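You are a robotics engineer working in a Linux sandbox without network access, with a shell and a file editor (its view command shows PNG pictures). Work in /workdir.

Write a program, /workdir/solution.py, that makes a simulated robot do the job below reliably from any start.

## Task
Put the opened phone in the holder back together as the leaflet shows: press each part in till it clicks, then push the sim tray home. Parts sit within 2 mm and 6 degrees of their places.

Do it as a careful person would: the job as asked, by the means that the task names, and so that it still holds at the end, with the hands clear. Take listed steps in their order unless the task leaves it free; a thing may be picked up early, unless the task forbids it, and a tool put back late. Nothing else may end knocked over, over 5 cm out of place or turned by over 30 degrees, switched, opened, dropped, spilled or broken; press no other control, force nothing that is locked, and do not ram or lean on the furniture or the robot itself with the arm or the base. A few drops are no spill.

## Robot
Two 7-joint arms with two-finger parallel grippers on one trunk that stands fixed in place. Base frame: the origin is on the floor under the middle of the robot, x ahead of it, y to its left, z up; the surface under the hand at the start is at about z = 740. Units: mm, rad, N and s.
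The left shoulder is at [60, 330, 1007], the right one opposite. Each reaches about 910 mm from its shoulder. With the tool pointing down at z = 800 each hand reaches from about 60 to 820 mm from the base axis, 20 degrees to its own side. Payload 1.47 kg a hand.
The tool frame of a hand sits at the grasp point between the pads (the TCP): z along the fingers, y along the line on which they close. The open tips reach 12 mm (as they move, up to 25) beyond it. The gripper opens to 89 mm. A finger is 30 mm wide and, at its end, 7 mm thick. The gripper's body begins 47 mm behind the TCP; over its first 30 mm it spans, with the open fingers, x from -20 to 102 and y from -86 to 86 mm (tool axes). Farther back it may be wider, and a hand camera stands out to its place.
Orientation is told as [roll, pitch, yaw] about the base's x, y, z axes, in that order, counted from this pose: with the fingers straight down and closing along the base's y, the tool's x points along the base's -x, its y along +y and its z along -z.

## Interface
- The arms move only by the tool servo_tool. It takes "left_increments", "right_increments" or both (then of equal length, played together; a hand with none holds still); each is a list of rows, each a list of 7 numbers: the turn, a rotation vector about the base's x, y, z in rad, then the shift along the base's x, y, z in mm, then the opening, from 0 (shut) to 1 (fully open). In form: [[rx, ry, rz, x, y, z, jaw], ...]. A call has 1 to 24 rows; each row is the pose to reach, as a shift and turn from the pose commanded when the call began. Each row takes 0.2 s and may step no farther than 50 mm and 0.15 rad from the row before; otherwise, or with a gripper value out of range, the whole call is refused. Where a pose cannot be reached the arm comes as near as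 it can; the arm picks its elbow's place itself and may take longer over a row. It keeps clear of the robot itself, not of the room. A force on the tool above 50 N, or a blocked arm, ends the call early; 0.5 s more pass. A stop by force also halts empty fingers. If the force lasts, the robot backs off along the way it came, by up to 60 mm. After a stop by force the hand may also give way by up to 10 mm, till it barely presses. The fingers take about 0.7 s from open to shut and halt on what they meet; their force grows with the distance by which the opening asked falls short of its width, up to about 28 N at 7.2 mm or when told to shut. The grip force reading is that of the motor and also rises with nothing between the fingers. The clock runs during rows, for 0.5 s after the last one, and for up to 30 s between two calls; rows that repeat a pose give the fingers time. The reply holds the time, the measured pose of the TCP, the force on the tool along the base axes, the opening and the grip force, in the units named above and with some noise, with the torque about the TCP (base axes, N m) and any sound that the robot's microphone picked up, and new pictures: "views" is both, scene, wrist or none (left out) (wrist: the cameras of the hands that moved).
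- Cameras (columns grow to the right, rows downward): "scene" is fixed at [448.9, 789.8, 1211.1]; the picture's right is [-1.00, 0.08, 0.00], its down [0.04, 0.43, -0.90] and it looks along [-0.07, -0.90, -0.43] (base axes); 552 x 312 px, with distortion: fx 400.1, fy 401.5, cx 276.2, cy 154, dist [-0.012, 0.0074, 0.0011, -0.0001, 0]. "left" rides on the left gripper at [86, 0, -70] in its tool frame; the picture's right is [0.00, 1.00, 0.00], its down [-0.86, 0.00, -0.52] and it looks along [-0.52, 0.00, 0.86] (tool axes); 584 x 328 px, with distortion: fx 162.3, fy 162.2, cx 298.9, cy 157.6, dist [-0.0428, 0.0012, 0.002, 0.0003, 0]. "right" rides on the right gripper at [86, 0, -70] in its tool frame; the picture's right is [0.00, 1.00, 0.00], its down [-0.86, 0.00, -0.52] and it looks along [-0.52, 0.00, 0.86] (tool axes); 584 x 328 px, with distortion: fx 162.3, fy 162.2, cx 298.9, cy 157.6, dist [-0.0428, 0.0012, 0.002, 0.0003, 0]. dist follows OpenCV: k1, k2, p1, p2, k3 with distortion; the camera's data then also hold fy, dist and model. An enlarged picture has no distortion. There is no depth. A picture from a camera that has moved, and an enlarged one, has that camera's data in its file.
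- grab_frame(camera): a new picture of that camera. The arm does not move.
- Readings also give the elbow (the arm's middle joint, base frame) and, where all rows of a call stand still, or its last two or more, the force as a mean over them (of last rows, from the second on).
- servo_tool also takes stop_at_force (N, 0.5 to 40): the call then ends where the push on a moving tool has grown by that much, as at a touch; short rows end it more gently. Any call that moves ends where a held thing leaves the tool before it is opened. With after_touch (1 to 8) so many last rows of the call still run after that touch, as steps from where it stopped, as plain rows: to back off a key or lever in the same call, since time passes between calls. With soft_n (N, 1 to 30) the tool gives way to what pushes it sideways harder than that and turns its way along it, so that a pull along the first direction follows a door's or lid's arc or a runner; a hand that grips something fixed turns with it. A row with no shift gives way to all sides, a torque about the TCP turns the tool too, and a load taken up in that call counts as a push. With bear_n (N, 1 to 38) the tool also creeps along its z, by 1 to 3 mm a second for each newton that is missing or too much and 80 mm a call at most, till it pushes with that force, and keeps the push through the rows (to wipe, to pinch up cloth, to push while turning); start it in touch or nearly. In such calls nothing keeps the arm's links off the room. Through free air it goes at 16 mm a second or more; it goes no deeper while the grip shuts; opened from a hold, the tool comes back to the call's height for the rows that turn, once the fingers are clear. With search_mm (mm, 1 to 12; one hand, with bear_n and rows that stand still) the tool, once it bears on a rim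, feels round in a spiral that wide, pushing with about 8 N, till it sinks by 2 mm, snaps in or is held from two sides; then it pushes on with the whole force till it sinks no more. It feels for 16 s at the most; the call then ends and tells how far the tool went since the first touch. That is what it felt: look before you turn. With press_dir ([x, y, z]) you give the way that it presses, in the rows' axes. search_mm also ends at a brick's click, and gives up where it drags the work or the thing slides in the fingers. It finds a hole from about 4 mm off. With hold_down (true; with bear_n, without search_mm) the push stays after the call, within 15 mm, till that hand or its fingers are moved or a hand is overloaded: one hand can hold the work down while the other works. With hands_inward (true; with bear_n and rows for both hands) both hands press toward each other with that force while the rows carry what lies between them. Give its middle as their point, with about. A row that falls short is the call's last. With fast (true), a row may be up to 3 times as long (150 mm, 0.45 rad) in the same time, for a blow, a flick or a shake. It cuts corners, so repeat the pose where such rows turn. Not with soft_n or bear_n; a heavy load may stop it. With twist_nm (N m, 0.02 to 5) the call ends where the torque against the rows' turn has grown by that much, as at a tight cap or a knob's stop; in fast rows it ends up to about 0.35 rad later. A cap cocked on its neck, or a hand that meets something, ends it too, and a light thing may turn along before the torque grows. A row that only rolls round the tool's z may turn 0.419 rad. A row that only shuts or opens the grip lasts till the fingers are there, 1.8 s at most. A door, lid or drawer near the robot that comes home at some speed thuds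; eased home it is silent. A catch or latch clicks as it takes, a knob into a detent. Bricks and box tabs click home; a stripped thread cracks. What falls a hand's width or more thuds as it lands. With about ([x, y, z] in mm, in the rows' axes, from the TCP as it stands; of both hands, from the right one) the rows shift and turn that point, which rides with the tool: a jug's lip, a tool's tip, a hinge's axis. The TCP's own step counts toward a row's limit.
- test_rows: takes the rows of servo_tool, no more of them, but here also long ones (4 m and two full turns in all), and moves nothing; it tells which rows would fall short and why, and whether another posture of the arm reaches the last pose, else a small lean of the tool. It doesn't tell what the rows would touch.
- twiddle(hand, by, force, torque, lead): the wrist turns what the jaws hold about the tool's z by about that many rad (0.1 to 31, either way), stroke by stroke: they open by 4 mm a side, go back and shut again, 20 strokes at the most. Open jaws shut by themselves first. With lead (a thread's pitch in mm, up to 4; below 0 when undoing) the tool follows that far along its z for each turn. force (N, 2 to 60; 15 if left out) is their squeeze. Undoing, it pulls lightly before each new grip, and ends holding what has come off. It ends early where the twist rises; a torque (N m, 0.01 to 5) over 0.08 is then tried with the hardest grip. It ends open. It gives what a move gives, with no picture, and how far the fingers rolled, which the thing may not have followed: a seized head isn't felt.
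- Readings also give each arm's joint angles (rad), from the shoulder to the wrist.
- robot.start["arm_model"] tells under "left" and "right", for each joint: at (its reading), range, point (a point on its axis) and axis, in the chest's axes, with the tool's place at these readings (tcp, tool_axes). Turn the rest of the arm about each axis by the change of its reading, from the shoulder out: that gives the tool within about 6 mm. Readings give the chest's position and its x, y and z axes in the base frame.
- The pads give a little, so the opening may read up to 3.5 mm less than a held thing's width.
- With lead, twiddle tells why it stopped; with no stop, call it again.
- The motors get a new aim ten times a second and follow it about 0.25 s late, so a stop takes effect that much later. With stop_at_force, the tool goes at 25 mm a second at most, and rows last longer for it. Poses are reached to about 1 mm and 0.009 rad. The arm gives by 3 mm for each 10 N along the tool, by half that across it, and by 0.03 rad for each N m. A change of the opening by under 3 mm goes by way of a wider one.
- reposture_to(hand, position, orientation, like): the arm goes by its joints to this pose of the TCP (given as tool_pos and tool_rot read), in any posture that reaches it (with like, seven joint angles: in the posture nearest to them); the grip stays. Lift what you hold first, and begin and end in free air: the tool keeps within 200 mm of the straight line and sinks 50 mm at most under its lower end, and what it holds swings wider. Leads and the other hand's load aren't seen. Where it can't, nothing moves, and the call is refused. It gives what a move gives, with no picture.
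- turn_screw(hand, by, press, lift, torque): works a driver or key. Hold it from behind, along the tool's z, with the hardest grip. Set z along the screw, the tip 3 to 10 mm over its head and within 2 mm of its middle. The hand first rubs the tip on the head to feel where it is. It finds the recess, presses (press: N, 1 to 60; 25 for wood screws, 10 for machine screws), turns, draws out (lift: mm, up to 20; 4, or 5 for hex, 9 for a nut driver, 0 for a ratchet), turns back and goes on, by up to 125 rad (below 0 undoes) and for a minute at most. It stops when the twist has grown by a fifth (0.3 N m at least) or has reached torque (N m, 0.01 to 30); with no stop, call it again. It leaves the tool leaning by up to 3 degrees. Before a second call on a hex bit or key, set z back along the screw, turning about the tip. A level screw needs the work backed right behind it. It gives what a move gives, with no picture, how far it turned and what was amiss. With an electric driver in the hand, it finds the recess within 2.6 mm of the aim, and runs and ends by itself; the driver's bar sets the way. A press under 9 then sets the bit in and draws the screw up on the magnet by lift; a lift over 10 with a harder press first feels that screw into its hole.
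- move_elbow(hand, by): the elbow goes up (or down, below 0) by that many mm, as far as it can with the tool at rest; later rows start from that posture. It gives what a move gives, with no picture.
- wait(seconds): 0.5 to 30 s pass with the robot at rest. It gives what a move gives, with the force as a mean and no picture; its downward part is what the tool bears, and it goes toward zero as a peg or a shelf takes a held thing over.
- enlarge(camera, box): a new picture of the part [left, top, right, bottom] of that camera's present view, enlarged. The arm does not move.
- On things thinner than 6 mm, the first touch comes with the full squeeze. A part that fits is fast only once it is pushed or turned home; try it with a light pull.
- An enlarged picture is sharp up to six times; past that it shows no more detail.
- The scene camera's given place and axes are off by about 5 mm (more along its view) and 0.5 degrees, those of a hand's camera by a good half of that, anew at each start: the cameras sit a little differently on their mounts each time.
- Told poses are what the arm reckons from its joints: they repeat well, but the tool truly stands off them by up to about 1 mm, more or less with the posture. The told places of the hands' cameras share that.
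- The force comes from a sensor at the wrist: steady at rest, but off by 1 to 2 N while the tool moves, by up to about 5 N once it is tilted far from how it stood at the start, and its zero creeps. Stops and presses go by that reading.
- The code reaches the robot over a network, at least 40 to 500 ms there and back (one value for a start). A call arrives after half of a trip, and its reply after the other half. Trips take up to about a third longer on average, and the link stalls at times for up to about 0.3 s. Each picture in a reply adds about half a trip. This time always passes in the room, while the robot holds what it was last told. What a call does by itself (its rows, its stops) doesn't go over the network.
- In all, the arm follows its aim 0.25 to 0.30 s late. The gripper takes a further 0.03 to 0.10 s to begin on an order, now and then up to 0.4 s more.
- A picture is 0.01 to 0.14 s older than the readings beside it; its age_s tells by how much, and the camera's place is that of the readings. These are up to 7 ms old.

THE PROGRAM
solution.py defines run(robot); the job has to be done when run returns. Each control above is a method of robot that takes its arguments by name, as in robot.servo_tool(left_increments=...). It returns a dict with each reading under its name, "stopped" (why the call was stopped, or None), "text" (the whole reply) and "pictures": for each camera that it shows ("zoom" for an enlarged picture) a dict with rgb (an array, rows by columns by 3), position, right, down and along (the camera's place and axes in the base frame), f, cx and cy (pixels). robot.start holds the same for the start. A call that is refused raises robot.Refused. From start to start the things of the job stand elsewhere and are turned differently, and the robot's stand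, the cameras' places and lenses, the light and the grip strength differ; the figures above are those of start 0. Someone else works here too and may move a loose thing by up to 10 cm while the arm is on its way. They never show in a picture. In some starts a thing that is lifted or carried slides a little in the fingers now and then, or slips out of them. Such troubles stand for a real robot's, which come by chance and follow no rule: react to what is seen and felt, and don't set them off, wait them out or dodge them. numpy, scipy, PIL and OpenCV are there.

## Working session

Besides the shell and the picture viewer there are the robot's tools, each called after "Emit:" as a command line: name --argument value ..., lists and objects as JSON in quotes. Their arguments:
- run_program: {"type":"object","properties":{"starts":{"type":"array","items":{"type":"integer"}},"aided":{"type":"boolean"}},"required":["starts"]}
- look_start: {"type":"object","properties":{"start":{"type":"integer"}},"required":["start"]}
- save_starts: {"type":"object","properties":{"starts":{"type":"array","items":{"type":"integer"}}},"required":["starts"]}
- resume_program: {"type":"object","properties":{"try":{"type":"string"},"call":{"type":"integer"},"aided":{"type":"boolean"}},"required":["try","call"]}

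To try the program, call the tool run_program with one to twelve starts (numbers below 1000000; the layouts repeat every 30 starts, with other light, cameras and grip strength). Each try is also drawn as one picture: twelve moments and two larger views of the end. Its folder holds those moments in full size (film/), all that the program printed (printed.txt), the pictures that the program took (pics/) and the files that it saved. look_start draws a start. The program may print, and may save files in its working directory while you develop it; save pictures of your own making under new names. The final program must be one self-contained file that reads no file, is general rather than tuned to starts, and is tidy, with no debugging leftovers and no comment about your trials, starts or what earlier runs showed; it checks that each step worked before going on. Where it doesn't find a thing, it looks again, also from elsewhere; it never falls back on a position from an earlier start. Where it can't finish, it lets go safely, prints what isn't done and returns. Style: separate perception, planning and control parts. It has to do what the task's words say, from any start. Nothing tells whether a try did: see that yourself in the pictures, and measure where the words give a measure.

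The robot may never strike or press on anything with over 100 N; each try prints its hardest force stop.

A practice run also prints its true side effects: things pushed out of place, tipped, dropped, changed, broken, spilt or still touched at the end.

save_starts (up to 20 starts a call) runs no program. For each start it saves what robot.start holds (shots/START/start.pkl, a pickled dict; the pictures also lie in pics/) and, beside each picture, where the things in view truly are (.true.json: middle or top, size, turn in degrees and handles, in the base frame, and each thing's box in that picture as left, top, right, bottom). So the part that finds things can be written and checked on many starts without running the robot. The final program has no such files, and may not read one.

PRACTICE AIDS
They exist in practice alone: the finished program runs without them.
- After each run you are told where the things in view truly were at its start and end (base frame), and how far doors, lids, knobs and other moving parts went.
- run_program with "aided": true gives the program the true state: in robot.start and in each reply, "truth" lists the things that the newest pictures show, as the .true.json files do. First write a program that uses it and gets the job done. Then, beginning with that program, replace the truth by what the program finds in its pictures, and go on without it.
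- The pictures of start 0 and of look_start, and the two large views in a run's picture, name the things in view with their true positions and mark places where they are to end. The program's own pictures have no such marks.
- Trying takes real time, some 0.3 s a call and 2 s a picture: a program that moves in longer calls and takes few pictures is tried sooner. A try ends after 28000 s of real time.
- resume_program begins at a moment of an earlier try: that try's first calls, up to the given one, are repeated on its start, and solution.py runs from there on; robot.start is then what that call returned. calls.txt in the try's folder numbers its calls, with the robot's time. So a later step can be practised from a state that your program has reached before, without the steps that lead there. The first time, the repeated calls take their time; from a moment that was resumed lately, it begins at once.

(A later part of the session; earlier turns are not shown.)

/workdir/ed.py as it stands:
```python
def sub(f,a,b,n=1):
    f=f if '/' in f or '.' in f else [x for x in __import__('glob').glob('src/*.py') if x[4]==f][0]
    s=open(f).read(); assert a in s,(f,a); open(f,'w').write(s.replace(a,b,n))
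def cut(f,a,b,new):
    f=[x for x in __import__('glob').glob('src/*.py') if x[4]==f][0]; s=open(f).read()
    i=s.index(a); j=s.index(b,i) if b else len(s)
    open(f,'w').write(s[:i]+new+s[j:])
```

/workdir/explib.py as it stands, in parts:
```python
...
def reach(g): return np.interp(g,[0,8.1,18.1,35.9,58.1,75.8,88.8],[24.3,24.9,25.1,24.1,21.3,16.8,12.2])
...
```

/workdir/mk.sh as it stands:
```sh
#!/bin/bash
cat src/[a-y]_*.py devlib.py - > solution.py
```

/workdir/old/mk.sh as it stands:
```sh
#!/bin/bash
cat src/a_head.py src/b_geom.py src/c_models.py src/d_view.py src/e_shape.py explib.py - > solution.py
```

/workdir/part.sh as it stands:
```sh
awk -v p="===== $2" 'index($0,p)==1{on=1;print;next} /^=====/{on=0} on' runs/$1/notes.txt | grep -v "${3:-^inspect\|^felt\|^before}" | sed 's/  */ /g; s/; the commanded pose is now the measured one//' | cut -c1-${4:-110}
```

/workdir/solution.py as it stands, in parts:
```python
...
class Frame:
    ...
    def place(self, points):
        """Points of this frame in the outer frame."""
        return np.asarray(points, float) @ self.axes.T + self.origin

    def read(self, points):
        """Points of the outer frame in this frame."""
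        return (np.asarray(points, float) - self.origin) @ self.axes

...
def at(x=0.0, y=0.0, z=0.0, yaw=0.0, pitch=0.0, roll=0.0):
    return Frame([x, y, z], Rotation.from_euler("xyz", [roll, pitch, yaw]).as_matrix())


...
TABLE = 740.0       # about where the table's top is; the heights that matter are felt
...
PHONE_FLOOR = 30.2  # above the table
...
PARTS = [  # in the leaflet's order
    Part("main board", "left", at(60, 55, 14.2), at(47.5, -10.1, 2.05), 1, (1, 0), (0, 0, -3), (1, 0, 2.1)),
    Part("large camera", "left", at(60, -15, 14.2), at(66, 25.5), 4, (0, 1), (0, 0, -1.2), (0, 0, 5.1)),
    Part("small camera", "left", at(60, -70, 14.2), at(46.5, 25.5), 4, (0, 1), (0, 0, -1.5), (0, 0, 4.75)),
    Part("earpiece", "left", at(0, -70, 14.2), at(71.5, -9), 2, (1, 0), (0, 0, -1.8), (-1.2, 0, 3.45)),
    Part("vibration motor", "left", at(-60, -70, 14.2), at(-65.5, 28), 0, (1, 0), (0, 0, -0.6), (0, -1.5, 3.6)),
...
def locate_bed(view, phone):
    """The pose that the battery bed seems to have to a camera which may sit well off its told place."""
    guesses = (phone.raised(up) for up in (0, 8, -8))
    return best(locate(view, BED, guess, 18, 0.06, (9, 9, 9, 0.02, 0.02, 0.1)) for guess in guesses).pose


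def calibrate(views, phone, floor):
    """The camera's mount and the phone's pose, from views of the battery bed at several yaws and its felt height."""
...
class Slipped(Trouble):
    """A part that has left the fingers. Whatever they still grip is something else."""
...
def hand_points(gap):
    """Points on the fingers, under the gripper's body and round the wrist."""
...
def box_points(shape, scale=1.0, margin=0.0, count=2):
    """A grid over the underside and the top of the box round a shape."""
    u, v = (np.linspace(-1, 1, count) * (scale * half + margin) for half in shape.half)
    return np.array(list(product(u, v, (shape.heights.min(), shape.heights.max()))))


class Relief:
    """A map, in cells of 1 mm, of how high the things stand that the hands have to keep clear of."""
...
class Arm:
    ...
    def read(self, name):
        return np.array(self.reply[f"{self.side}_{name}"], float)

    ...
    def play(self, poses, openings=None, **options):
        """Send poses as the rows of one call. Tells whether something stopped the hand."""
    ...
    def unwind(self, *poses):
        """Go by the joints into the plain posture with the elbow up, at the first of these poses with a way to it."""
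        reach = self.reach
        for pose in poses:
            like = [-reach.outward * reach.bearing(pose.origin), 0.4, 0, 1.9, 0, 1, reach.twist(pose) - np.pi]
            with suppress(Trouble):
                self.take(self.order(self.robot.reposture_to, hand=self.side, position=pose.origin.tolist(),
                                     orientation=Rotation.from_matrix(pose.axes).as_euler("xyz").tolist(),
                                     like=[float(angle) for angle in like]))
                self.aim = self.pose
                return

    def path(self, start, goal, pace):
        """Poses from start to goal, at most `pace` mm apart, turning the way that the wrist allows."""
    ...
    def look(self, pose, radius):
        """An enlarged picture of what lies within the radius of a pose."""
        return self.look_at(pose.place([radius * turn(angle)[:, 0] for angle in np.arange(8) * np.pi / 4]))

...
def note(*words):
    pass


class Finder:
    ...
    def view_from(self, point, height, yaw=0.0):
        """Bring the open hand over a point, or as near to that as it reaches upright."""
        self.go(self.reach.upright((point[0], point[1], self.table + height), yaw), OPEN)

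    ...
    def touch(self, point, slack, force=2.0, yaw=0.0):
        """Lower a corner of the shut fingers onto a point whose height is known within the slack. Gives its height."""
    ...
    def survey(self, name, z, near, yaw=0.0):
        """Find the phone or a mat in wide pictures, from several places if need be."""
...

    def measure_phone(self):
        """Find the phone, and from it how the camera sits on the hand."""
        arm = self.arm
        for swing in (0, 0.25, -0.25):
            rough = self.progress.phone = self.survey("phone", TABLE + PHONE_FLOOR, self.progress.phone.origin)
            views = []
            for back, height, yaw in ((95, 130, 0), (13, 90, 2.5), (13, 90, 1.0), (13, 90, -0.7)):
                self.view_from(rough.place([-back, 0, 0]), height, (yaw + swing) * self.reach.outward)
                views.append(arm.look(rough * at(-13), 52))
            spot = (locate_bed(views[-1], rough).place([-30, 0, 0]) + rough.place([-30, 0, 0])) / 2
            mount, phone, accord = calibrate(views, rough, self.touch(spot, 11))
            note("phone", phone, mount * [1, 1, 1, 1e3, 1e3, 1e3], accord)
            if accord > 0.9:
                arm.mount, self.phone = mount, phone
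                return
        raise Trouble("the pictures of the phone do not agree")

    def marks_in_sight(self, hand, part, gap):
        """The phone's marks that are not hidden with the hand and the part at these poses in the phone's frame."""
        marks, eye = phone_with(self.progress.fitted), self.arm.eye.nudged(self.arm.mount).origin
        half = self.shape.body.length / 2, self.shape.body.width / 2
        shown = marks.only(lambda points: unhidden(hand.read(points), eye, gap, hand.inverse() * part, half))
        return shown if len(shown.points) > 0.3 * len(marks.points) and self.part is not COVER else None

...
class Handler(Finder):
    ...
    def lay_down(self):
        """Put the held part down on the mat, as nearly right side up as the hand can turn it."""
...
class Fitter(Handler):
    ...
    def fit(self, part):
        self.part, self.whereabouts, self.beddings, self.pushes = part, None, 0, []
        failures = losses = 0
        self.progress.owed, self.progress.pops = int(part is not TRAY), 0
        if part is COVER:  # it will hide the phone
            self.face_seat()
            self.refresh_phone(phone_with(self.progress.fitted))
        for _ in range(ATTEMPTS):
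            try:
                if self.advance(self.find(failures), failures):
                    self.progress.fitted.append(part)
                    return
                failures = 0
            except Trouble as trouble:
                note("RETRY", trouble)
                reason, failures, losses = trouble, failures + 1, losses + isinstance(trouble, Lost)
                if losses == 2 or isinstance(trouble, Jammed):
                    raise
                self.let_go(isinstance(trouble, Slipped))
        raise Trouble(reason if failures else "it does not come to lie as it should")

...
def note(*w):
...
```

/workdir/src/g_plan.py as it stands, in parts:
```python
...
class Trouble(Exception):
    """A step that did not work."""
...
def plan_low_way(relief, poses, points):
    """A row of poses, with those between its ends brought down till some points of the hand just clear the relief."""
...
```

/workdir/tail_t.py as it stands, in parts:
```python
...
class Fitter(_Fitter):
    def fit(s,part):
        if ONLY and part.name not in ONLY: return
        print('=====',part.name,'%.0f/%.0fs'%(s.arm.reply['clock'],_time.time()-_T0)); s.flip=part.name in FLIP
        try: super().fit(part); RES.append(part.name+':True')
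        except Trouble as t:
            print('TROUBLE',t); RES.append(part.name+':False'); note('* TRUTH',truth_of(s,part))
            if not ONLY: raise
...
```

```bash
cd /workdir && cat src/a_head.py ed.py && grep -n "class Trouble\|class Lost\|class Slipped\|class Jammed" -A2 src/*.py && grep -n "TimeUp" devlib.py && sed -n 140,281p src/i_job.py
```

```text
"""Refit the opened phone: find each part, set it in its place, press it till it clicks, push the sim tray home.

Units are mm, rad and N. The phone, the mats and the parts each have a frame of their own: u points to the phone's top
end, v to its left and z up, from the phone's floor or from the thing's underside. A hand's frame sits at its TCP, with
z up when the fingers point down, y along their closing line, and the camera on the -x side.
"""
import copy
from collections import namedtuple
from contextlib import suppress
from itertools import islice, product, takewhile

import cv2
import numpy as np
from scipy.optimize import least_squares
from scipy.spatial.transform import Rotation
def sub(f,a,b,n=1):
    f=f if '/' in f or '.' in f else [x for x in __import__('glob').glob('src/*.py') if x[4]==f][0]
    s=open(f).read(); assert a in s,(f,a); open(f,'w').write(s.replace(a,b,n))
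def cut(f,a,b,new):
    f=[x for x in __import__('glob').glob('src/*.py') if x[4]==f][0]; s=open(f).read()
    i=s.index(a); j=s.index(b,i) if b else len(s)
    open(f,'w').write(s[:i]+new+s[j:])
src/g_plan.py:22:class Trouble(Exception):
src/g_plan.py-23-    """A step that did not work."""
src/g_plan.py-24-
--
src/g_plan.py:26:class Slipped(Trouble):
src/g_plan.py-27-    """A part that has left the fingers. Whatever they still grip is something else."""
src/g_plan.py-28-
--
src/g_plan.py:30:class Lost(Trouble):
src/g_plan.py-31-    """A part that a search did not find."""
src/g_plan.py-32-
--
src/g_plan.py:34:class Jammed(Trouble):
src/g_plan.py-35-    """A step that another attempt would not mend."""
src/g_plan.py-36-
31:class TimeUp(BaseException): pass
34:    if _time.time()-_T0>LIMIT: raise TimeUp
        if pose is None:
            last = self.mat or self.phone.shifted([0, 240 * self.reach.outward, 0])
            seen = self.survey(f"{self.arm.side} mat", self.table, last.origin, QUARTER * self.reach.outward)
            self.mat = seen * at(yaw=wrap(seen.yaw - last.yaw, QUARTER) + last.yaw - seen.yaw)
            pose = self.inspect(self.mat * self.part.rest)
        return pose

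    def face_seat(self):
        """Look down on the part's place; on that of the cover from the end with the lenses, which show how it lies."""
        self.face(self.seat.origin, 55, np.pi * (self.part is COVER))

    def find_in_phone(self, yaw):
        """The pose of the part where it lies near its place with about that yaw, or None."""
        arm, part, shape = self.arm, self.part, self.shape
        self.face_seat()
        marks = self.marks_in_sight(self.phone.inverse() * arm.pose, part.seat.raised(2), OPEN)
        if marks:
            self.refresh_phone(marks)
        guess = (self.seat * at(yaw=yaw - self.seat.yaw)).raised(1.2 if self.progress.owed > 0 else 0.2)
        view = arm.look(guess, shape.radius + NEAR)
        if part is COVER:  # its outline runs into the phone's
            shape = LENSES
        else:
            shape = shape.only(lambda points: view.covers(self.phone.raised(RIM), (75, 35), guess.place(points)))
        match = locate(view, shape, guess, NEAR, 0.35 if part.symmetry else 0, (9, 9, 0.25, 0.1, 0.1, 0.3), 4)
        note("in phone", part.name, match, view, guess)
        return match.pose if convincing(match) else None

    def overlook(self):
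        """A picture of the mat, the phone and all that lies round them."""
        self.face(self.middle.origin, 240)
        return self.arm.look_at(self.middle.place(list(product((-170, 170), (-230, 230), [0]))))

    def outlooks(self, points, yaws, back=0):
        """Where to hold the hand over, that far back from the points, to see them from those yaws; free views first."""
        relief, eye = self.relief(), self.arm.eye.raised(55).origin
        middle = np.maximum(points.mean(0), [-np.inf, -np.inf, self.table + 8])
        spots = []
        for yaw in yaws:
            tries = (self.reach.facing(at(*middle, yaw).place([-back, 0, 0]) - [x, 0, 0], yaw) for x in (0, 20, 40, 60))
            spots += islice((spot for spot in tries if relief.clearance(spot.raised(55), OPEN) > 3), 1)
        return sorted(spots, key=lambda spot: max(relief.hides(spot.place(eye), points), 0.1))

    def confirm(self, shape, pose):
        """Look closely at what may be the shape, from two sides. Gives its pose, or None if it is something else."""
        if pose.tilt > 0.5:
            yaws = np.arctan2(*-pose.axes[1::-1, 2]) + np.array([-0.55, 0.55, 0, -1.1, 1.1])
        else:
            yaws = np.array([0, 1.4, 2.3, 3.2, 4.1, 4.9]) * self.reach.outward
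        views, matches = [], []
        for spot in self.outlooks(pose.place(shape.outline), yaws, 55 * (pose.tilt > 1.1))[:2]:
            self.face(spot.origin, 55, spot.yaw)
            views.append(self.arm.look(at(*pose.origin), shape.radius + 14))
            starts = [pose, *search(views[-1], shape, pose, 14, 0.2, 2)]
            match = refit(views[-1:], shape, starts + [start * at(yaw=np.pi) for start in starts[1:2]], (8, 5, 3, 3))
            note("confirm", self.part.name, match, views[-1], pose, dict(under=shape is not self.shape))
            if not convincing(match):
                return None
            pose, matches = match.pose, [*matches, match]
        if len(views) < 2:
            return None
        match = refit(views, shape, [crossing(views, matches[0].pose, pose)], (8, 5, 3, 3))
        note("* both", self.part.name, match, match.pose.origin[2] - self.table, np.degrees(match.pose.tilt))
        if not convincing(match, 0.5, 0.62):
            match = agreement(*matches)
        return match.pose if match and self.relief().bears(match.pose.place(box_points(shape, count=9))) else None

    def identify(self, point, pair):
        """The pose of the part if it lies near the point, on its top, its back or its side; else None.

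        A pocket or a bolt looks much like a part's back, so above the ground a pair of overviews has to show a change.
        """
        for spot in self.outlooks(point + box_points(self.shape, 0, 5), np.array([0, 2.1, 4.2]) * self.reach.outward):
            self.face(spot.origin, 55 + self.shape.radius / 2, spot.yaw)
            view, scores = self.arm.look(at(*point), self.shape.radius + 18), [0]
            for shape, side in ((self.shape, at()), (self.shape.underside(), OVER)):
                match = recognise(view, shape, point)
                note("suspect", self.part.name, match, view, np.degrees(match.pose.tilt), dict(under=side is OVER, point=point))
                pose = convincing(match, 0.68) and self.confirm(shape, match.pose)
                doubtful = pose and pair and side is OVER and self.relief().height(pose.origin)[0] > self.table + 6
                if pose and (not doubtful or has_changed(pair, pose.place(shape.spots))):
                    return pose * side
                scores.append(match.score * (match.colour > 0.1 and not pose))
            if max(scores) < 0.5:
                break
        return None

    def suspects(self, point, pair):
        """Where the part may have got to: first where something has changed, then where something stands out."""
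        def spots(earlier, view, plane, radius, covered):
            def wanted(points):
                hidden = np.any([view.covers(frame, half, points) for frame, half in covered], axis=0)
                return ~hidden & (points[..., 0] > TABLE_FRONT) & (points[..., 0] < relief.limit - 40)

            found = blots(view, earlier, self.shape, plane.raised(9), radius, wanted)
            return [relief.sighted(view.camera.origin, spot) for spot in islice(found, 3)]

        def pedestals(parts):
            return [(self.mat * part.rest, SHAPES[part.name].half + 3) for part in parts if part.side == self.arm.side]

        relief, index, phone = self.relief(), PARTS.index(self.part), (self.phone.raised(RIM), (84, 40))
        if pair:
            known = pedestals([self.part]) if index in self.overviews else [phone, *pedestals(PARTS[:index + 1])]
            yield from spots(*pair, self.middle, 300, known)
        for spot in (point, (self.mat * self.part.rest).origin):
            yield [*spot[:2], relief.height(spot)[0] + 2]
        bolts = [(self.phone * at(0, v, -20), (11, 11)) for v in (-73, 73)]
        for yaw in (QUARTER * self.reach.outward, 0):
            self.face([*point[:2], self.table], 260, yaw)
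            view = self.arm.look(at(*point[:2], self.table), 200)
            note("hunt", self.part.name, view)
            known = [phone, *bolts, *pedestals(PARTS[index + 1:])]
            yield from spots(None, view, at(*point[:2], self.table), 200, known)

    def hunt(self, point):
        """The pose of the part, which was last known to be at a point."""
        pair, tried = None, []
        if self.overviews:
            pair = self.overviews.get(PARTS.index(self.part), self.overviews[min(self.overviews)]), self.overlook()
            note("hunt", self.part.name, pair[1])
            seen = locate(pair[1], SHAPES[f"{self.arm.side} mat"], self.mat, 110, 0.6)
            note("mat", seen, self.mat)
            if convincing(seen) and np.hypot(*(seen.pose.origin - self.mat.origin)[:2]) > 4:
                self.mat = seen.pose
        for spot in map(np.array, self.suspects(point, pair)):
            if all(np.linalg.norm((spot - other)[:2]) > 6 for other in tried):
                tried.append(spot)
                pose = self.identify(spot, pair)
                if pose:
                    return pose
        raise Lost("it is nowhere to be seen")

    def see_in_hand(self, grip):
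        """See how the part sits between the fingers. It may have slid down in them."""
        if not self.arm.holds(grip.width):
            raise Trouble("it left the fingers")
        guess = self.arm.pose * self.held
        view = self.arm.look(guess, self.shape.radius + 6)
        match = locate_held(view, self.shape, guess, self.held.axes[1])
        note("in hand", self.part.name, match, view, guess)
        if match.score > 0.5:
            self.held = self.arm.pose.inverse() * match.pose
```

```bash
cd /workdir && python - <<'E'
from ed import *
cut('i','    def measure_phone(self):','    def marks_in_sight','''    def sight_phone(self, swing):
        """Look at the phone from four sides and feel its height. Gives the mount, the phone and how well they fit."""
        rough = self.progress.phone = self.survey("phone", TABLE + PHONE_FLOOR, self.progress.phone.origin)
        views = []
        for back, height, yaw in ((95, 130, 0), (13, 90, 2.5), (13, 90, 1.0), (13, 90, -0.7)):
            self.view_from(rough.place([-back, 0, 0]), height, (yaw + swing) * self.reach.outward)
            views.append(self.arm.look(rough * at(-13), 52))
        spot = (locate_bed(views[-1], rough).place([-30, 0, 0]) + rough.place([-30, 0, 0])) / 2
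        return calibrate(views, rough, self.touch(spot, 11))

    def measure_phone(self):
        """Find the phone, and from it how the camera sits on the hand."""
        for swing in (0, 0.25, -0.25):
            with suppress(*MISHAPS):
                mount, phone, accord = self.sight_phone(swing)
                note("phone", phone, mount * [1, 1, 1, 1e3, 1e3, 1e3], accord)
                if accord > 0.9:
                    self.arm.mount, self.phone = mount, phone
                    return
        raise Trouble("the phone could not be measured")

''')
sub('g','''    """A step that another attempt would not mend."""
''','''    """A step that another attempt would not mend."""


MISHAPS = (Trouble, ValueError, cv2.error)  # the last two: a picture that nothing can be made of
''')
sub('j','''            except Trouble as trouble:
                note("RETRY", trouble)''','''            except MISHAPS as trouble:
                note("RETRY", trouble)''')
sub('j','''            with suppress(Trouble):
                self.lay_down()''','''            with suppress(*MISHAPS):
                self.lay_down()''')
sub('k','except Trouble as trouble:','except MISHAPS as trouble:')
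E
sed -n 15,50p src/g_plan.py
(cat tail_t.py; echo "LIMIT=800; ONLY=[p.name for p in PARTS[:5]]") | ./mk.sh; python -c "import ast;ast.parse(open('solution.py').read())"
```

```text
# hand:  the hand's pose in the part's frame
# width: the part's width between the pads
# slack: how far short of that pose the fingers may come to rest, when they are to go down till they touch
Grip = namedtuple("Grip", "hand width slack")


class Trouble(Exception):
    """A step that did not work."""


class Slipped(Trouble):
    """A part that has left the fingers. Whatever they still grip is something else."""


class Lost(Trouble):
    """A part that a search did not find."""


class Jammed(Trouble):
    """A step that another attempt would not mend."""


MISHAPS = (Trouble, ValueError, cv2.error)  # the last two: a picture that nothing can be made of


def tip_depth(gap):
    """How far the fingertips reach beyond the TCP."""
    return np.interp(gap, [0, 8.1, 18.1, 35.9, 58.1, 75.8, OPEN], [24.3, 24.9, 25.1, 24.1, 21.3, 16.8, 12.2])


CORNER = np.array([0.5 - FINGER, 0, -tip_depth(0)])  # the corner of the shut fingertips that feels and presses


def hand_points(gap):
    """Points on the fingers, under the gripper's body and round the wrist."""
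```

Emit:
run_program --starts '[615,618,619,620,621,622,623,624,625,626,627,628]' --aided true

```text
start 615: the program ran to its end; ended at 528 s after 260 calls; force stops 0; side effects: none; picture: runs/066_start615/film.png
truly, at the start (base frame, mm): loaded sim tray middle [512.0, -245.0, 755.0], turned -120.0 degrees; green main board middle [563.0, 237.0, 755.0], turned -79.0 degrees; large silver camera middle [576.0, 169.0, 757.0], turned -79.0 degrees; small gold camera middle [587.0, 115.0, 756.0], turned -79.0 degrees; black earpiece middle [528.0, 103.0, 756.0], turned -79.0 degrees; round vibration motor middle [469.0, 91.0, 756.0], turned -79.0 degrees; blue charging board middle [445.0, 214.0, 756.0], turned -79.0 degrees; grey loudspeaker middle [459.0, 145.0, 756.0], turned -79.0 degrees; silver phone battery middle [637.0, -321.0, 756.0], turned -120.0 degrees; orange ribbon link middle [508.0, 206.0, 754.0], turned 11.0 degrees; black board shield middle [561.0, -277.0, 755.0], turned -120.0 degrees; teal back cover middle [527.0, -397.0, 759.0], turned -120.0 degrees; blue small parts mat middle [514.0, 172.0, 747.0], turned -79.0 degrees; opened teal phone middle [510.0, -100.0, 772.0], turned -90.0 degrees; blue large parts mat middle [553.0, -351.0, 750.0], turned -120.0 degrees
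truly, at the end (base frame, mm): loaded sim tray middle [512.0, -245.0, 755.0], turned -120.0 degrees; green main board middle [558.0, -110.0, 773.0], turned -90.0 degrees; large silver camera middle [576.0, -75.0, 773.0], turned -89.0 degrees; small gold camera middle [557.0, -75.0, 773.0], turned -90.0 degrees; black earpiece middle [582.0, -109.0, 772.0], turned -89.0 degrees; round vibration motor middle [445.0, -72.0, 772.0], turned -88.0 degrees; blue charging board middle [445.0, 214.0, 756.0], turned -79.0 degrees; grey loudspeaker middle [459.0, 145.0, 756.0], turned -79.0 degrees; silver phone battery middle [637.0, -321.0, 756.0], turned -120.0 degrees; orange ribbon link middle [508.0, 206.0, 754.0], turned 11.0 degrees; black board shield middle [561.0, -277.0, 755.0], turned -120.0 degrees; teal back cover middle [527.0, -397.0, 759.0], turned -120.0 degrees; blue large parts mat middle [553.0, -351.0, 750.0], turned -120.0 degrees; blue small parts mat middle [515.0, 172.0, 747.0], turned -79.0 degrees; opened teal phone middle [510.0, -100.0, 772.0], turned -90.0 degrees
FAILED []
real 312 s

start 618: the program ran to its end; ended at 457 s after 260 calls; force stops 0; side effects: none; picture: runs/066_start618/film.png
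truly, at the start (base frame, mm): loaded sim tray middle [492.0, -316.0, 755.0], turned -82.0 degrees; green main board middle [698.0, 93.0, 755.0], turned -104.0 degrees; large silver camera middle [681.0, 25.0, 757.0], turned -104.0 degrees; small gold camera middle [668.0, -28.0, 756.0], turned -104.0 degrees; black earpiece middle [610.0, -14.0, 756.0], turned -104.0 degrees; blue charging board middle [581.0, 122.0, 756.0], turned -104.0 degrees; grey loudspeaker middle [564.0, 54.0, 756.0], turned -104.0 degrees; silver phone battery middle [637.0, -300.0, 756.0], turned -82.0 degrees; orange ribbon link middle [635.0, 88.0, 754.0], turned -14.0 degrees; black board shield middle [550.0, -312.0, 755.0], turned -82.0 degrees; teal back cover middle [596.0, -427.0, 759.0], turned -82.0 degrees; opened teal phone middle [560.0, -150.0, 772.0], turned -90.0 degrees; blue small parts mat middle [626.0, 54.0, 747.0], turned -104.0 degrees; blue large parts mat middle [589.0, -376.0, 750.0], turned -82.0 degrees
truly, at the end (base frame, mm): loaded sim tray middle [492.0, -316.0, 755.0], turned -82.0 degrees; green main board middle [608.0, -160.0, 773.0], turned -90.0 degrees; large silver camera middle [626.0, -124.0, 773.0], turned -89.0 degrees; small gold camera middle [607.0, -124.0, 773.0], turned -90.0 degrees; black earpiece middle [631.0, -159.0, 772.0], turned -91.0 degrees; round vibration motor middle [495.0, -122.0, 772.0], turned -86.0 degrees; blue charging board middle [581.0, 122.0, 756.0], turned -104.0 degrees; grey loudspeaker middle [564.0, 54.0, 756.0], turned -104.0 degrees; silver phone battery middle [637.0, -300.0, 756.0], turned -82.0 degrees; orange ribbon link middle [635.0, 88.0, 754.0], turned -14.0 degrees; black board shield middle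 [550.0, -312.0, 755.0], turned -82.0 degrees; teal back cover middle [596.0, -427.0, 759.0], turned -82.0 degrees; blue large parts mat middle [589.0, -376.0, 750.0], turned -82.0 degrees; opened teal phone middle [560.0, -150.0, 772.0], turned -90.0 degrees; blue small parts mat middle [626.0, 54.0, 747.0], turned -104.0 degrees
FAILED []
real 300 s

start 619: the program ran to its end; ended at 421 s after 239 calls; force stops 0; side effects: none; picture: runs/066_start619/film.png
truly, at the start (base frame, mm): loaded sim tray middle [571.0, -195.0, 755.0], turned -93.0 degrees; green main board middle [641.0, 262.0, 755.0], turned -70.0 degrees; large silver camera middle [664.0, 196.0, 757.0], turned -70.0 degrees; small gold camera middle [683.0, 145.0, 756.0], turned -70.0 degrees; black earpiece middle [626.0, 124.0, 756.0], turned -70.0 degrees; blue charging board middle [528.0, 222.0, 756.0], turned -70.0 degrees; grey loudspeaker middle [551.0, 156.0, 756.0], turned -70.0 degrees; silver phone battery middle [717.0, -208.0, 756.0], turned -93.0 degrees; orange ribbon link middle [591.0, 223.0, 754.0], turned 20.0 degrees; black board shield middle [629.0, -203.0, 755.0], turned -93.0 degrees; teal back cover middle [652.0, -324.0, 759.0], turned -93.0 degrees; opened teal phone middle [660.0, 0.0, 772.0], turned -90.0 degrees; blue small parts mat middle [603.0, 190.0, 747.0], turned -70.0 degrees; blue large parts mat middle [655.0, -272.0, 750.0], turned -93.0 degrees
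truly, at the end (base frame, mm): loaded sim tray middle [571.0, -195.0, 755.0], turned -93.0 degrees; green main board middle [708.0, -10.0, 773.0], turned -90.0 degrees; large silver camera middle [726.0, 26.0, 773.0], turned -89.0 degrees; small gold camera middle [707.0, 26.0, 773.0], turned -89.0 degrees; black earpiece middle [732.0, -9.0, 772.0], turned -89.0 degrees; round vibration motor middle [595.0, 28.0, 772.0], turned -81.0 degrees; blue charging board middle [528.0, 222.0, 756.0], turned -70.0 degrees; grey loudspeaker middle [551.0, 156.0, 756.0], turned -70.0 degrees; silver phone battery middle [717.0, -208.0, 756.0], turned -93.0 degrees; orange ribbon link middle [591.0, 223.0, 754.0], turned 20.0 degrees; black board shield middle [629.0, -203.0, 755.0], turned -93.0 degrees; teal back cover middle [652.0, -324.0, 759.0], turned -93.0 degrees; blue large parts mat middle [655.0, -272.0, 750.0], turned -93.0 degrees; blue small parts mat middle [603.0, 190.0, 747.0], turned -70.0 degrees
FAILED []
real 272 s

start 620: the program ran to its end; ended at 377 s after 214 calls; force stops 0; side effects: none; picture: runs/066_start620/film.png
truly, at the start (base frame, mm): loaded sim tray middle [409.0, -197.0, 755.0], turned -115.0 degrees; green main board middle [434.0, 249.0, 755.0], turned -89.0 degrees; large silver camera middle [435.0, 179.0, 757.0], turned -89.0 degrees; small gold camera middle [435.0, 124.0, 756.0], turned -89.0 degrees; black earpiece middle [375.0, 123.0, 756.0], turned -89.0 degrees; round vibration motor middle [315.0, 123.0, 756.0], turned -89.0 degrees; blue charging board middle [314.0, 248.0, 756.0], turned -89.0 degrees; grey loudspeaker middle [315.0, 178.0, 756.0], turned -89.0 degrees; silver phone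 battery middle [541.0, -262.0, 756.0], turned -115.0 degrees; orange ribbon link middle [374.0, 228.0, 754.0], turned 1.0 degrees; black board shield middle [461.0, -225.0, 755.0], turned -115.0 degrees; teal back cover middle [438.0, -347.0, 759.0], turned -115.0 degrees; opened teal phone middle [460.0, -50.0, 772.0], turned -90.0 degrees; blue small parts mat middle [374.0, 193.0, 747.0], turned -89.0 degrees; phone leaflet middle [743.0, -132.0, 873.0], turned -89.0 degrees; blue large parts mat middle [459.0, -300.0, 750.0], turned -115.0 degrees
truly, at the end (base frame, mm): loaded sim tray middle [409.0, -197.0, 755.0], turned -115.0 degrees; green main board middle [508.0, -60.0, 773.0], turned -90.0 degrees; large silver camera middle [526.0, -25.0, 773.0], turned -88.0 degrees; small gold camera middle [507.0, -25.0, 773.0], turned -92.0 degrees; round vibration motor middle [395.0, -22.0, 772.0], turned -86.0 degrees; blue charging board middle [314.0, 248.0, 756.0], turned -89.0 degrees; grey loudspeaker middle [315.0, 178.0, 756.0], turned -89.0 degrees; silver phone battery middle [541.0, -262.0, 756.0], turned -115.0 degrees; orange ribbon link middle [374.0, 228.0, 754.0], turned 1.0 degrees; black board shield middle [461.0, -225.0, 755.0], turned -115.0 degrees; teal back cover middle [438.0, -347.0, 759.0], turned -115.0 degrees; blue large parts mat middle [459.0, -300.0, 750.0], turned -115.0 degrees; blue small parts mat middle [374.0, 193.0, 747.0], turned -89.0 degrees; phone leaflet middle [743.0, -132.0, 873.0], turned -89.0 degrees; opened teal phone middle [460.0, -50.0, 772.0], turned -90.0 degrees
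FAILED []
real 246 s

start 621: the program ran to its end; ended at 407 s after 235 calls; force stops 0; side effects: none; picture: runs/066_start621/film.png
truly, at the start (base frame, mm): loaded sim tray middle [540.0, -181.0, 755.0], turned -72.0 degrees; green main board middle [703.0, 306.0, 755.0], turned -112.0 degrees; large silver camera middle [677.0, 240.0, 757.0], turned -112.0 degrees; small gold camera middle [657.0, 189.0, 756.0], turned -112.0 degrees; black earpiece middle [601.0, 211.0, 756.0], turned -112.0 degrees; blue charging board middle [592.0, 350.0, 756.0], turned -112.0 degrees; grey loudspeaker middle [566.0, 285.0, 756.0], turned -112.0 degrees; silver phone battery middle [680.0, -139.0, 756.0], turned -72.0 degrees; orange ribbon link middle [640.0, 309.0, 754.0], turned -22.0 degrees; black board shield middle [596.0, -167.0, 755.0], turned -72.0 degrees; teal back cover middle [662.0, -271.0, 759.0], turned -72.0 degrees; opened teal phone middle [610.0, 50.0, 772.0], turned -90.0 degrees; blue small parts mat middle [627.0, 276.0, 747.0], turned -112.0 degrees
truly, at the end (base frame, mm): loaded sim tray middle [540.0, -181.0, 755.0], turned -72.0 degrees; green main board middle [658.0, 40.0, 773.0], turned -91.0 degrees; large silver camera middle [676.0, 75.0, 773.0], turned -90.0 degrees; small gold camera middle [657.0, 75.0, 773.0], turned -90.0 degrees; round vibration motor middle [545.0, 78.0, 772.0], turned -88.0 degrees; blue charging board middle [592.0, 350.0, 756.0], turned -112.0 degrees; grey loudspeaker middle [566.0, 285.0, 756.0], turned -112.0 degrees; silver phone battery middle [680.0, -139.0, 756.0], turned -72.0 degrees; orange ribbon link middle [640.0, 309.0, 754.0], turned -22.0 degrees; black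 board shield middle [596.0, -167.0, 755.0], turned -72.0 degrees; teal back cover middle [662.0, -271.0, 759.0], turned -72.0 degrees; blue small parts mat middle [627.0, 276.0, 747.0], turned -112.0 degrees; blue large parts mat middle [646.0, -222.0, 750.0], turned -72.0 degrees; opened teal phone middle [610.0, 50.0, 772.0], turned -90.0 degrees
FAILED []
real 258 s

start 622: the program ran to its end; ended at 392 s after 234 calls; force stops 0; side effects: none; picture: runs/066_start622/film.png
truly, at the start (base frame, mm): loaded sim tray middle [515.0, -314.0, 755.0], turned -99.0 degrees; green main board middle [644.0, 82.0, 755.0], turned -118.0 degrees; large silver camera middle [611.0, 20.0, 757.0], turned -118.0 degrees; small gold camera middle [585.0, -29.0, 756.0], turned -118.0 degrees; black earpiece middle [532.0, 0.0, 756.0], turned -118.0 degrees; round vibration motor middle [479.0, 28.0, 756.0], turned -118.0 degrees; blue charging board middle [538.0, 138.0, 756.0], turned -118.0 degrees; grey loudspeaker middle [505.0, 76.0, 756.0], turned -118.0 degrees; silver phone battery middle [659.0, -340.0, 756.0], turned -99.0 degrees; orange ribbon link middle [582.0, 92.0, 754.0], turned -28.0 degrees; black board shield middle [572.0, -327.0, 755.0], turned -99.0 degrees; teal back cover middle [583.0, -450.0, 759.0], turned -99.0 degrees; opened teal phone middle [560.0, -150.0, 772.0], turned -90.0 degrees; blue large parts mat middle [591.0, -399.0, 750.0], turned -99.0 degrees; blue small parts mat middle [565.0, 61.0, 747.0], turned -118.0 degrees
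truly, at the end (base frame, mm): loaded sim tray middle [515.0, -314.0, 755.0], turned -99.0 degrees; green main board middle [608.0, -160.0, 773.0], turned -90.0 degrees; large silver camera middle [626.0, -124.0, 773.0], turned -89.0 degrees; small gold camera middle [607.0, -124.0, 773.0], turned -90.0 degrees; black earpiece middle [632.0, -159.0, 772.0], turned -89.0 degrees; round vibration motor middle [495.0, -122.0, 772.0], turned -90.0 degrees; blue charging board middle [538.0, 138.0, 756.0], turned -118.0 degrees; grey loudspeaker middle [505.0, 76.0, 756.0], turned -118.0 degrees; silver phone battery middle [659.0, -340.0, 756.0], turned -99.0 degrees; orange ribbon link middle [582.0, 92.0, 754.0], turned -28.0 degrees; black board shield middle [572.0, -327.0, 755.0], turned -99.0 degrees; teal back cover middle [583.0, -450.0, 759.0], turned -99.0 degrees; blue large parts mat middle [591.0, -399.0, 750.0], turned -99.0 degrees; opened teal phone middle [560.0, -150.0, 772.0], turned -90.0 degrees; blue small parts mat middle [565.0, 61.0, 747.0], turned -118.0 degrees; phone leaflet middle [916.0, -229.0, 873.0], turned -93.0 degrees
FAILED []
real 248 s

start 623: the program ran to its end; ended at 504 s after 237 calls; force stops 0; side effects: none; picture: runs/066_start623/film.png
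truly, at the start (base frame, mm): loaded sim tray middle [489.0, -366.0, 755.0], turned -71.0 degrees; green main board middle [591.0, 154.0, 755.0], turned -80.0 degrees; large silver camera middle [603.0, 85.0, 757.0], turned -80.0 degrees; blue charging board middle [473.0, 132.0, 756.0], turned -80.0 degrees; grey loudspeaker middle [485.0, 64.0, 756.0], turned -80.0 degrees; silver phone battery middle [628.0, -321.0, 756.0], turned -71.0 degrees; orange ribbon link middle [535.0, 123.0, 754.0], turned 10.0 degrees; black board shield middle [545.0, -351.0, 755.0], turned -71.0 degrees; teal back cover middle [613.0, -454.0, 759.0], turned -71.0 degrees; blue small parts mat middle [541.0, 89.0, 747.0], turned -80.0 degrees; opened teal phone middle [610.0, -150.0, 772.0], turned -90.0 degrees
truly, at the end (base frame, mm): loaded sim tray middle [489.0, -366.0, 755.0], turned -71.0 degrees; green main board middle [657.0, -160.0, 773.0], turned -90.0 degrees; large silver camera middle [676.0, -124.0, 773.0], turned -89.0 degrees; small gold camera middle [656.0, -124.0, 773.0], turned -90.0 degrees; black earpiece middle [681.0, -159.0, 772.0], turned -89.0 degrees; round vibration motor middle [544.0, -122.0, 772.0], turned -87.0 degrees; blue charging board middle [473.0, 132.0, 756.0], turned -80.0 degrees; grey loudspeaker middle [485.0, 64.0, 756.0], turned -80.0 degrees; silver phone battery middle [628.0, -321.0, 756.0], turned -71.0 degrees; orange ribbon link middle [535.0, 123.0, 754.0], turned 10.0 degrees; black board shield middle [545.0, -351.0, 755.0], turned -71.0 degrees; teal back cover middle [613.0, -454.0, 759.0], turned -71.0 degrees; blue large parts mat middle [595.0, -405.0, 750.0], turned -71.0 degrees; opened teal phone middle [610.0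, -150.0, 772.0], turned -90.0 degrees; blue small parts mat middle [541.0, 89.0, 747.0], turned -80.0 degrees
FAILED []
real 289 s

start 624: the program ran to its end; ended at 395 s after 224 calls; force stops 0; side effects: none; picture: runs/066_start624/film.png
truly, at the start (base frame, mm): loaded sim tray middle [463.0, -66.0, 755.0], turned -98.0 degrees; green main board middle [601.0, 374.0, 755.0], turned -84.0 degrees; large silver camera middle [608.0, 305.0, 757.0], turned -84.0 degrees; small gold camera middle [614.0, 250.0, 756.0], turned -84.0 degrees; blue charging board middle [482.0, 362.0, 756.0], turned -84.0 degrees; grey loudspeaker middle [489.0, 292.0, 756.0], turned -84.0 degrees; silver phone battery middle [606.0, -91.0, 756.0], turned -98.0 degrees; orange ribbon link middle [543.0, 348.0, 754.0], turned 6.0 degrees; black board shield middle [519.0, -78.0, 755.0], turned -98.0 degrees; teal back cover middle [531.0, -201.0, 759.0], turned -98.0 degrees; blue small parts mat middle [547.0, 313.0, 747.0], turned -84.0 degrees; opened teal phone middle [560.0, 50.0, 772.0], turned -90.0 degrees; blue large parts mat middle [539.0, -150.0, 750.0], turned -98.0 degrees
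truly, at the end (base frame, mm): loaded sim tray middle [463.0, -66.0, 755.0], turned -98.0 degrees; green main board middle [608.0, 40.0, 773.0], turned -90.0 degrees; large silver camera middle [626.0, 76.0, 773.0], turned -89.0 degrees; round vibration motor middle [495.0, 78.0, 772.0], turned -81.0 degrees; blue charging board middle [482.0, 362.0, 756.0], turned -84.0 degrees; grey loudspeaker middle [489.0, 292.0, 756.0], turned -84.0 degrees; silver phone battery middle [606.0, -91.0, 756.0], turned -98.0 degrees; orange ribbon link middle [543.0, 348.0, 754.0], turned 6.0 degrees; black board shield middle [519.0, -78.0, 755.0], turned -98.0 degrees; teal back cover middle [531.0, -201.0, 759.0], turned -98.0 degrees; blue small parts mat middle [547.0, 313.0, 747.0], turned -84.0 degrees; blue large parts mat middle [539.0, -150.0, 750.0], turned -98.0 degrees; opened teal phone middle [560.0, 50.0, 772.0], turned -90.0 degrees
FAILED []
real 247 s

start 625: the program ran to its end; ended at 371 s after 229 calls; force stops 0; side effects: none; picture: runs/066_start625/film.png
truly, at the start (base frame, mm): loaded sim tray middle [372.0, -202.0, 755.0], turned -107.0 degrees; green main board middle [457.0, 229.0, 755.0], turned -99.0 degrees; large silver camera middle [446.0, 160.0, 757.0], turned -99.0 degrees; small gold camera middle [437.0, 106.0, 756.0], turned -99.0 degrees; black earpiece middle [378.0, 115.0, 756.0], turned -99.0 degrees; round vibration motor middle [318.0, 125.0, 756.0], turned -99.0 degrees; blue charging board middle [338.0, 248.0, 756.0], turned -99.0 degrees; grey loudspeaker middle [327.0, 179.0, 756.0], turned -99.0 degrees; silver phone battery middle [511.0, -250.0, 756.0], turned -107.0 degrees; orange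 ribbon link middle [394.0, 219.0, 754.0], turned -9.0 degrees; black board shield middle [427.0, -223.0, 755.0], turned -107.0 degrees; teal back cover middle [420.0, -347.0, 759.0], turned -107.0 degrees; opened teal phone middle [460.0, -50.0, 772.0], turned -90.0 degrees; blue small parts mat middle [389.0, 184.0, 747.0], turned -99.0 degrees; blue large parts mat middle [435.0, -297.0, 750.0], turned -107.0 degrees; phone leaflet middle [763.0, -106.0, 873.0], turned -79.0 degrees
truly, at the end (base frame, mm): loaded sim tray middle [372.0, -202.0, 755.0], turned -107.0 degrees; green main board middle [508.0, -60.0, 773.0], turned -90.0 degrees; large silver camera middle [526.0, -24.0, 773.0], turned -90.0 degrees; small gold camera middle [507.0, -24.0, 773.0], turned -90.0 degrees; round vibration motor middle [395.0, -22.0, 772.0], turned -83.0 degrees; blue charging board middle [338.0, 248.0, 756.0], turned -99.0 degrees; grey loudspeaker middle [327.0, 179.0, 756.0], turned -99.0 degrees; silver phone battery middle [511.0, -250.0, 756.0], turned -107.0 degrees; orange ribbon link middle [394.0, 219.0, 754.0], turned -9.0 degrees; black board shield middle [427.0, -223.0, 755.0], turned -107.0 degrees; teal back cover middle [420.0, -347.0, 759.0], turned -107.0 degrees; blue large parts mat middle [435.0, -297.0, 750.0], turned -107.0 degrees; blue small parts mat middle [389.0, 184.0, 747.0], turned -99.0 degrees; phone leaflet middle [763.0, -106.0, 873.0], turned -79.0 degrees; opened teal phone middle [460.0, -50.0, 772.0], turned -90.0 degrees
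FAILED []
real 244 s

start 626: the program ran to its end; ended at 404 s after 210 calls; force stops 0; side effects: none; picture: runs/066_start626/film.png
truly, at the start (base frame, mm): loaded sim tray middle [478.0, -258.0, 755.0], turned -111.0 degrees; green main board middle [679.0, 147.0, 755.0], turned -103.0 degrees; large silver camera middle [663.0, 79.0, 757.0], turned -103.0 degrees; small gold camera middle [650.0, 26.0, 756.0], turned -103.0 degrees; black earpiece middle [592.0, 40.0, 756.0], turned -103.0 degrees; blue charging board middle [562.0, 175.0, 756.0], turned -103.0 degrees; grey loudspeaker middle [546.0, 107.0, 756.0], turned -103.0 degrees; silver phone battery middle [613.0, -314.0, 756.0], turned -111.0 degrees; orange ribbon link middle [616.0, 142.0, 754.0], turned -13.0 degrees; black board shield middle [530.0, -283.0, 755.0], turned -111.0 degrees; teal back cover middle [516.0, -406.0, 759.0], turned -111.0 degrees; opened teal phone middle [560.0, -100.0, 772.0], turned -90.0 degrees; blue large parts mat middle [535.0, -357.0, 750.0], turned -111.0 degrees; blue small parts mat middle [608.0, 108.0, 747.0], turned -103.0 degrees
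truly, at the end (base frame, mm): loaded sim tray middle [478.0, -258.0, 755.0], turned -111.0 degrees; green main board middle [608.0, -110.0, 773.0], turned -90.0 degrees; large silver camera middle [626.0, -74.0, 773.0], turned -89.0 degrees; small gold camera middle [607.0, -74.0, 773.0], turned -89.0 degrees; black earpiece middle [632.0, -109.0, 772.0], turned -90.0 degrees; round vibration motor middle [495.0, -72.0, 772.0], turned -89.0 degrees; blue charging board middle [562.0, 175.0, 756.0], turned -103.0 degrees; grey loudspeaker middle [546.0, 107.0, 756.0], turned -103.0 degrees; silver phone battery middle [613.0, -314.0, 756.0], turned -111.0 degrees; orange ribbon link middle [616.0, 142.0, 754.0], turned -13.0 degrees; black board shield middle [530.0, -283.0, 755.0], turned -111.0 degrees; teal back cover middle [516.0, -406.0, 759.0], turned -111.0 degrees; blue large parts mat middle [535.0, -357.0, 750.0], turned -111.0 degrees; opened teal phone middle [560.0, -100.0, 772.0], turned -90.0 degrees; blue small parts mat middle [608.0, 108.0, 747.0], turned -103.0 degrees
FAILED []
real 265 s

start 627: the program ran to its end; ended at 384 s after 233 calls; force stops 0; side effects: none; picture: runs/066_start627/film.png
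truly, at the start (base frame, mm): loaded sim tray middle [594.0, -88.0, 755.0], turned -113.0 degrees; green main board middle [756.0, 322.0, 755.0], turned -109.0 degrees; large silver camera middle [733.0, 256.0, 757.0], turned -109.0 degrees; small gold camera middle [715.0, 204.0, 756.0], turned -109.0 degrees; blue charging board middle [643.0, 361.0, 756.0], turned -109.0 degrees; grey loudspeaker middle [620.0, 295.0, 756.0], turned -109.0 degrees; silver phone battery middle [726.0, -150.0, 756.0], turned -113.0 degrees; orange ribbon link middle [693.0, 323.0, 754.0], turned -19.0 degrees; black board shield middle [645.0, -115.0, 755.0], turned -113.0 degrees; teal back cover middle [625.0, -237.0, 759.0], turned -113.0 degrees; opened teal phone middle [660.0, 50.0, 772.0], turned -90.0 degrees; blue small parts mat middle [682.0, 290.0, 747.0], turned -109.0 degrees; blue large parts mat middle [646.0, -189.0, 750.0], turned -113.0 degrees
truly, at the end (base frame, mm): loaded sim tray middle [594.0, -88.0, 755.0], turned -113.0 degrees; green main board middle [708.0, 40.0, 773.0], turned -90.0 degrees; large silver camera middle [726.0, 76.0, 773.0], turned -89.0 degrees; small gold camera middle [706.0, 76.0, 773.0], turned -90.0 degrees; black earpiece middle [731.0, 41.0, 772.0], turned -89.0 degrees; round vibration motor middle [594.0, 78.0, 772.0], turned -90.0 degrees; blue charging board middle [643.0, 361.0, 756.0], turned -109.0 degrees; grey loudspeaker middle [620.0, 295.0, 756.0], turned -109.0 degrees; silver phone battery middle [726.0, -150.0, 756.0], turned -113.0 degrees; orange ribbon link middle [693.0, 323.0, 754.0], turned -19.0 degrees; black board shield middle [645.0, -115.0, 755.0], turned -113.0 degrees; teal back cover middle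 [625.0, -237.0, 759.0], turned -113.0 degrees; blue small parts mat middle [682.0, 290.0, 747.0], turned -109.0 degrees; blue large parts mat middle [646.0, -189.0, 750.0], turned -113.0 degrees; opened teal phone middle [660.0, 50.0, 772.0], turned -90.0 degrees
FAILED []
real 244 s

start 628: the program ran to its end; ended at 369 s after 228 calls; force stops 0; side effects: none; picture: runs/066_start628/film.png
truly, at the start (base frame, mm): loaded sim tray middle [376.0, -313.0, 755.0], turned -115.0 degrees; green main board middle [538.0, 141.0, 755.0], turned -86.0 degrees; large silver camera middle [543.0, 71.0, 757.0], turned -86.0 degrees; small gold camera middle [546.0, 16.0, 756.0], turned -86.0 degrees; black earpiece middle [487.0, 12.0, 756.0], turned -86.0 degrees; blue charging board middle [418.0, 133.0, 756.0], turned -86.0 degrees; grey loudspeaker middle [423.0, 63.0, 756.0], turned -86.0 degrees; silver phone battery middle [507.0, -378.0, 756.0], turned -115.0 degrees; orange ribbon link middle [480.0, 117.0, 754.0], turned 4.0 degrees; black board shield middle [427.0, -341.0, 755.0], turned -115.0 degrees; teal back cover middle [404.0, -462.0, 759.0], turned -115.0 degrees; opened teal phone middle [460.0, -150.0, 772.0], turned -90.0 degrees; blue large parts mat middle [426.0, -415.0, 750.0], turned -115.0 degrees; blue small parts mat middle [482.0, 82.0, 747.0], turned -86.0 degrees; phone leaflet middle [731.0, -160.0, 873.0], turned -89.0 degrees
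truly, at the end (base frame, mm): loaded sim tray middle [376.0, -313.0, 755.0], turned -115.0 degrees; green main board middle [508.0, -160.0, 773.0], turned -90.0 degrees; large silver camera middle [526.0, -125.0, 773.0], turned -90.0 degrees; small gold camera middle [507.0, -125.0, 773.0], turned -91.0 degrees; black earpiece middle [532.0, -159.0, 772.0], turned -92.0 degrees; round vibration motor middle [395.0, -122.0, 772.0], turned -86.0 degrees; blue charging board middle [418.0, 133.0, 756.0], turned -86.0 degrees; grey loudspeaker middle [423.0, 63.0, 756.0], turned -86.0 degrees; silver phone battery middle [507.0, -378.0, 756.0], turned -115.0 degrees; orange ribbon link middle [480.0, 117.0, 754.0], turned 4.0 degrees; black board shield middle [427.0, -341.0, 755.0], turned -115.0 degrees; teal back cover middle [404.0, -462.0, 759.0], turned -115.0 degrees; blue large parts mat middle [426.0, -415.0, 750.0], turned -115.0 degrees; opened teal phone middle [460.0, -150.0, 772.0], turned -90.0 degrees; phone leaflet middle [731.0, -160.0, 873.0], turned -89.0 degrees; blue small parts mat middle [482.0, 82.0, 747.0], turned -86.0 degrees
FAILED []
real 236 s
```

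```bash
cd /workdir; for d in runs/066_*; do echo "== $d"; grep -n "RETRY\|   !.*\(thud\|left\|pop\)" $d/notes.txt | cut -c1-200 | head -8; done; ./part.sh 066_start615 "vibration motor" | cut -c1-220 | head -60
```

```text
== runs/066_start615
10:   ! stopped in row 11 (left hand): the held thing left the tool; the commanded pose is now the measured one [194.71  -1.3    0.59  -0.     0.     0.1 ] 30.40 [ 0.21  0.5   0.27  1.87 -0.18  0.79 -
11:RETRY it left the fingers
== runs/066_start618
73:RETRY it tips over in the fingers
== runs/066_start619
== runs/066_start620
== runs/066_start621
== runs/066_start622
== runs/066_start623
== runs/066_start624
== runs/066_start625
== runs/066_start626
== runs/066_start627
== runs/066_start628
===== vibration motor 422/261s
overview vibration motor #33
gripped vibration motor [ 0.9 0.9 -0.7 0.4 -4. 0. ] s0.79 c0.58 #35
gripped vibration motor [ 0.9 1. -1.1 0.3 0.5 0. ] s0.78 c0.55 #36
grip 9.50 14.6 0
approach vibration motor [ 0.3 0.4 -0.2 0.1 -0.1 0. ] s0.84 c0.98 [0.39 0.53 0.46] #37
in hand vibration motor [ 0.1 0.2 -0.2 0.4 0.3 0. ] s0.78 c0.61 #38
down True [ 0.71 0.17 -0. ] 6.07
down True [-0.09 0.17 -0. ] 5.97
in phone vibration motor [ 0.5 -0.3 0. -0. -0.3 2.2] s0.91 c0.87 #39
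 ! heard: snap
press 3 0.51 0
The phone is back together.
```

```bash
cd /workdir && cat tail_d.py; cat > tail_l.py <<'E'
_F2=Fitter
class Fitter(_F2):
    dropped=False
    def relief(s):
        return Relief(s.phone,s.mat,s.arm.side,s.progress.fitted,[p for p in PARTS if p not in s.progress.fitted and p is not s.part])
    def carry_low(s,goal):
        if s.dropped: return super().carry_low(goal)
        s.dropped=True; a=s.arm
        points=np.vstack([hand_points(a.gap),s.held.place(box_points(s.shape,count=3))])
        way=plan_low_way(s.relief(),[a.aim,*a.path(a.aim,goal,8)],points)
        rng=np.random.default_rng(int(abs(s.mat.origin[0]*1000))); k=int(rng.integers(1,min(len(way)-2,21)))
        rows=way[1:k+3]; w=a.gap+5; note('* DROP',k,len(way),(way[k]*s.held).origin[2]-s.table)
        try: a.play(rows,[a.opening if i<k-1 else w for i in range(len(rows))])
        except Trouble: pass
        a.opening=w
        raise Slipped('dropped on purpose')
E
(cat tail_t.py tail_l.py; echo "LIMIT=600; ONLY=['vibration motor']") | ./mk.sh; python -c "import ast;ast.parse(open('solution.py').read())"
```

```text
# random drops of all parts, some stood on edge or flipped first
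import random
STAND=[]; PD=.6; _F3=Fitter
class Fitter(_F3):
    def fit(s,part):
        s.stand=part.name in STAND; super().fit(part)
    def advance(s,pose,failures):
        if s.stand:
            s.stand=False; fake=pose*at(z=s.shape.body.top)*OVER
            grips=sorted(pinches_of(s.reach,s.relief(),s.part,fake),key=lambda g:laying(s.part,g.hand)[1])
            if grips:
                s.pick(fake,grips[0]); s.lay_down(); note('* STOOD'); s.whereabouts=s.whereabouts.levelled().shifted([4,4,0]); raise Trouble('stood on purpose')
        return super().advance(pose,failures)
_run3=run
def run(robot):
    global ONLY
    rnd=random.Random(int(robot.start['pictures']['left']['rgb'].astype(int).sum()))
    ONLY=ONLY or [p.name for p in PARTS]
    if rnd.random()<.4: STAND.append(rnd.choice(['large camera','small camera','earpiece','loudspeaker']))
    if rnd.random()<.15: FLIP.append('ribbon')
    for p in PARTS:
        if p.name not in STAND+FLIP:
            DROPS[p.name]=[(round(rnd.uniform(.03,.97),2),round(rnd.uniform(-15,15))) for _ in range(1 if p in (MOTOR,RIBBON,COVER) else rnd.random()<PD)]
    _run3(robot)
```

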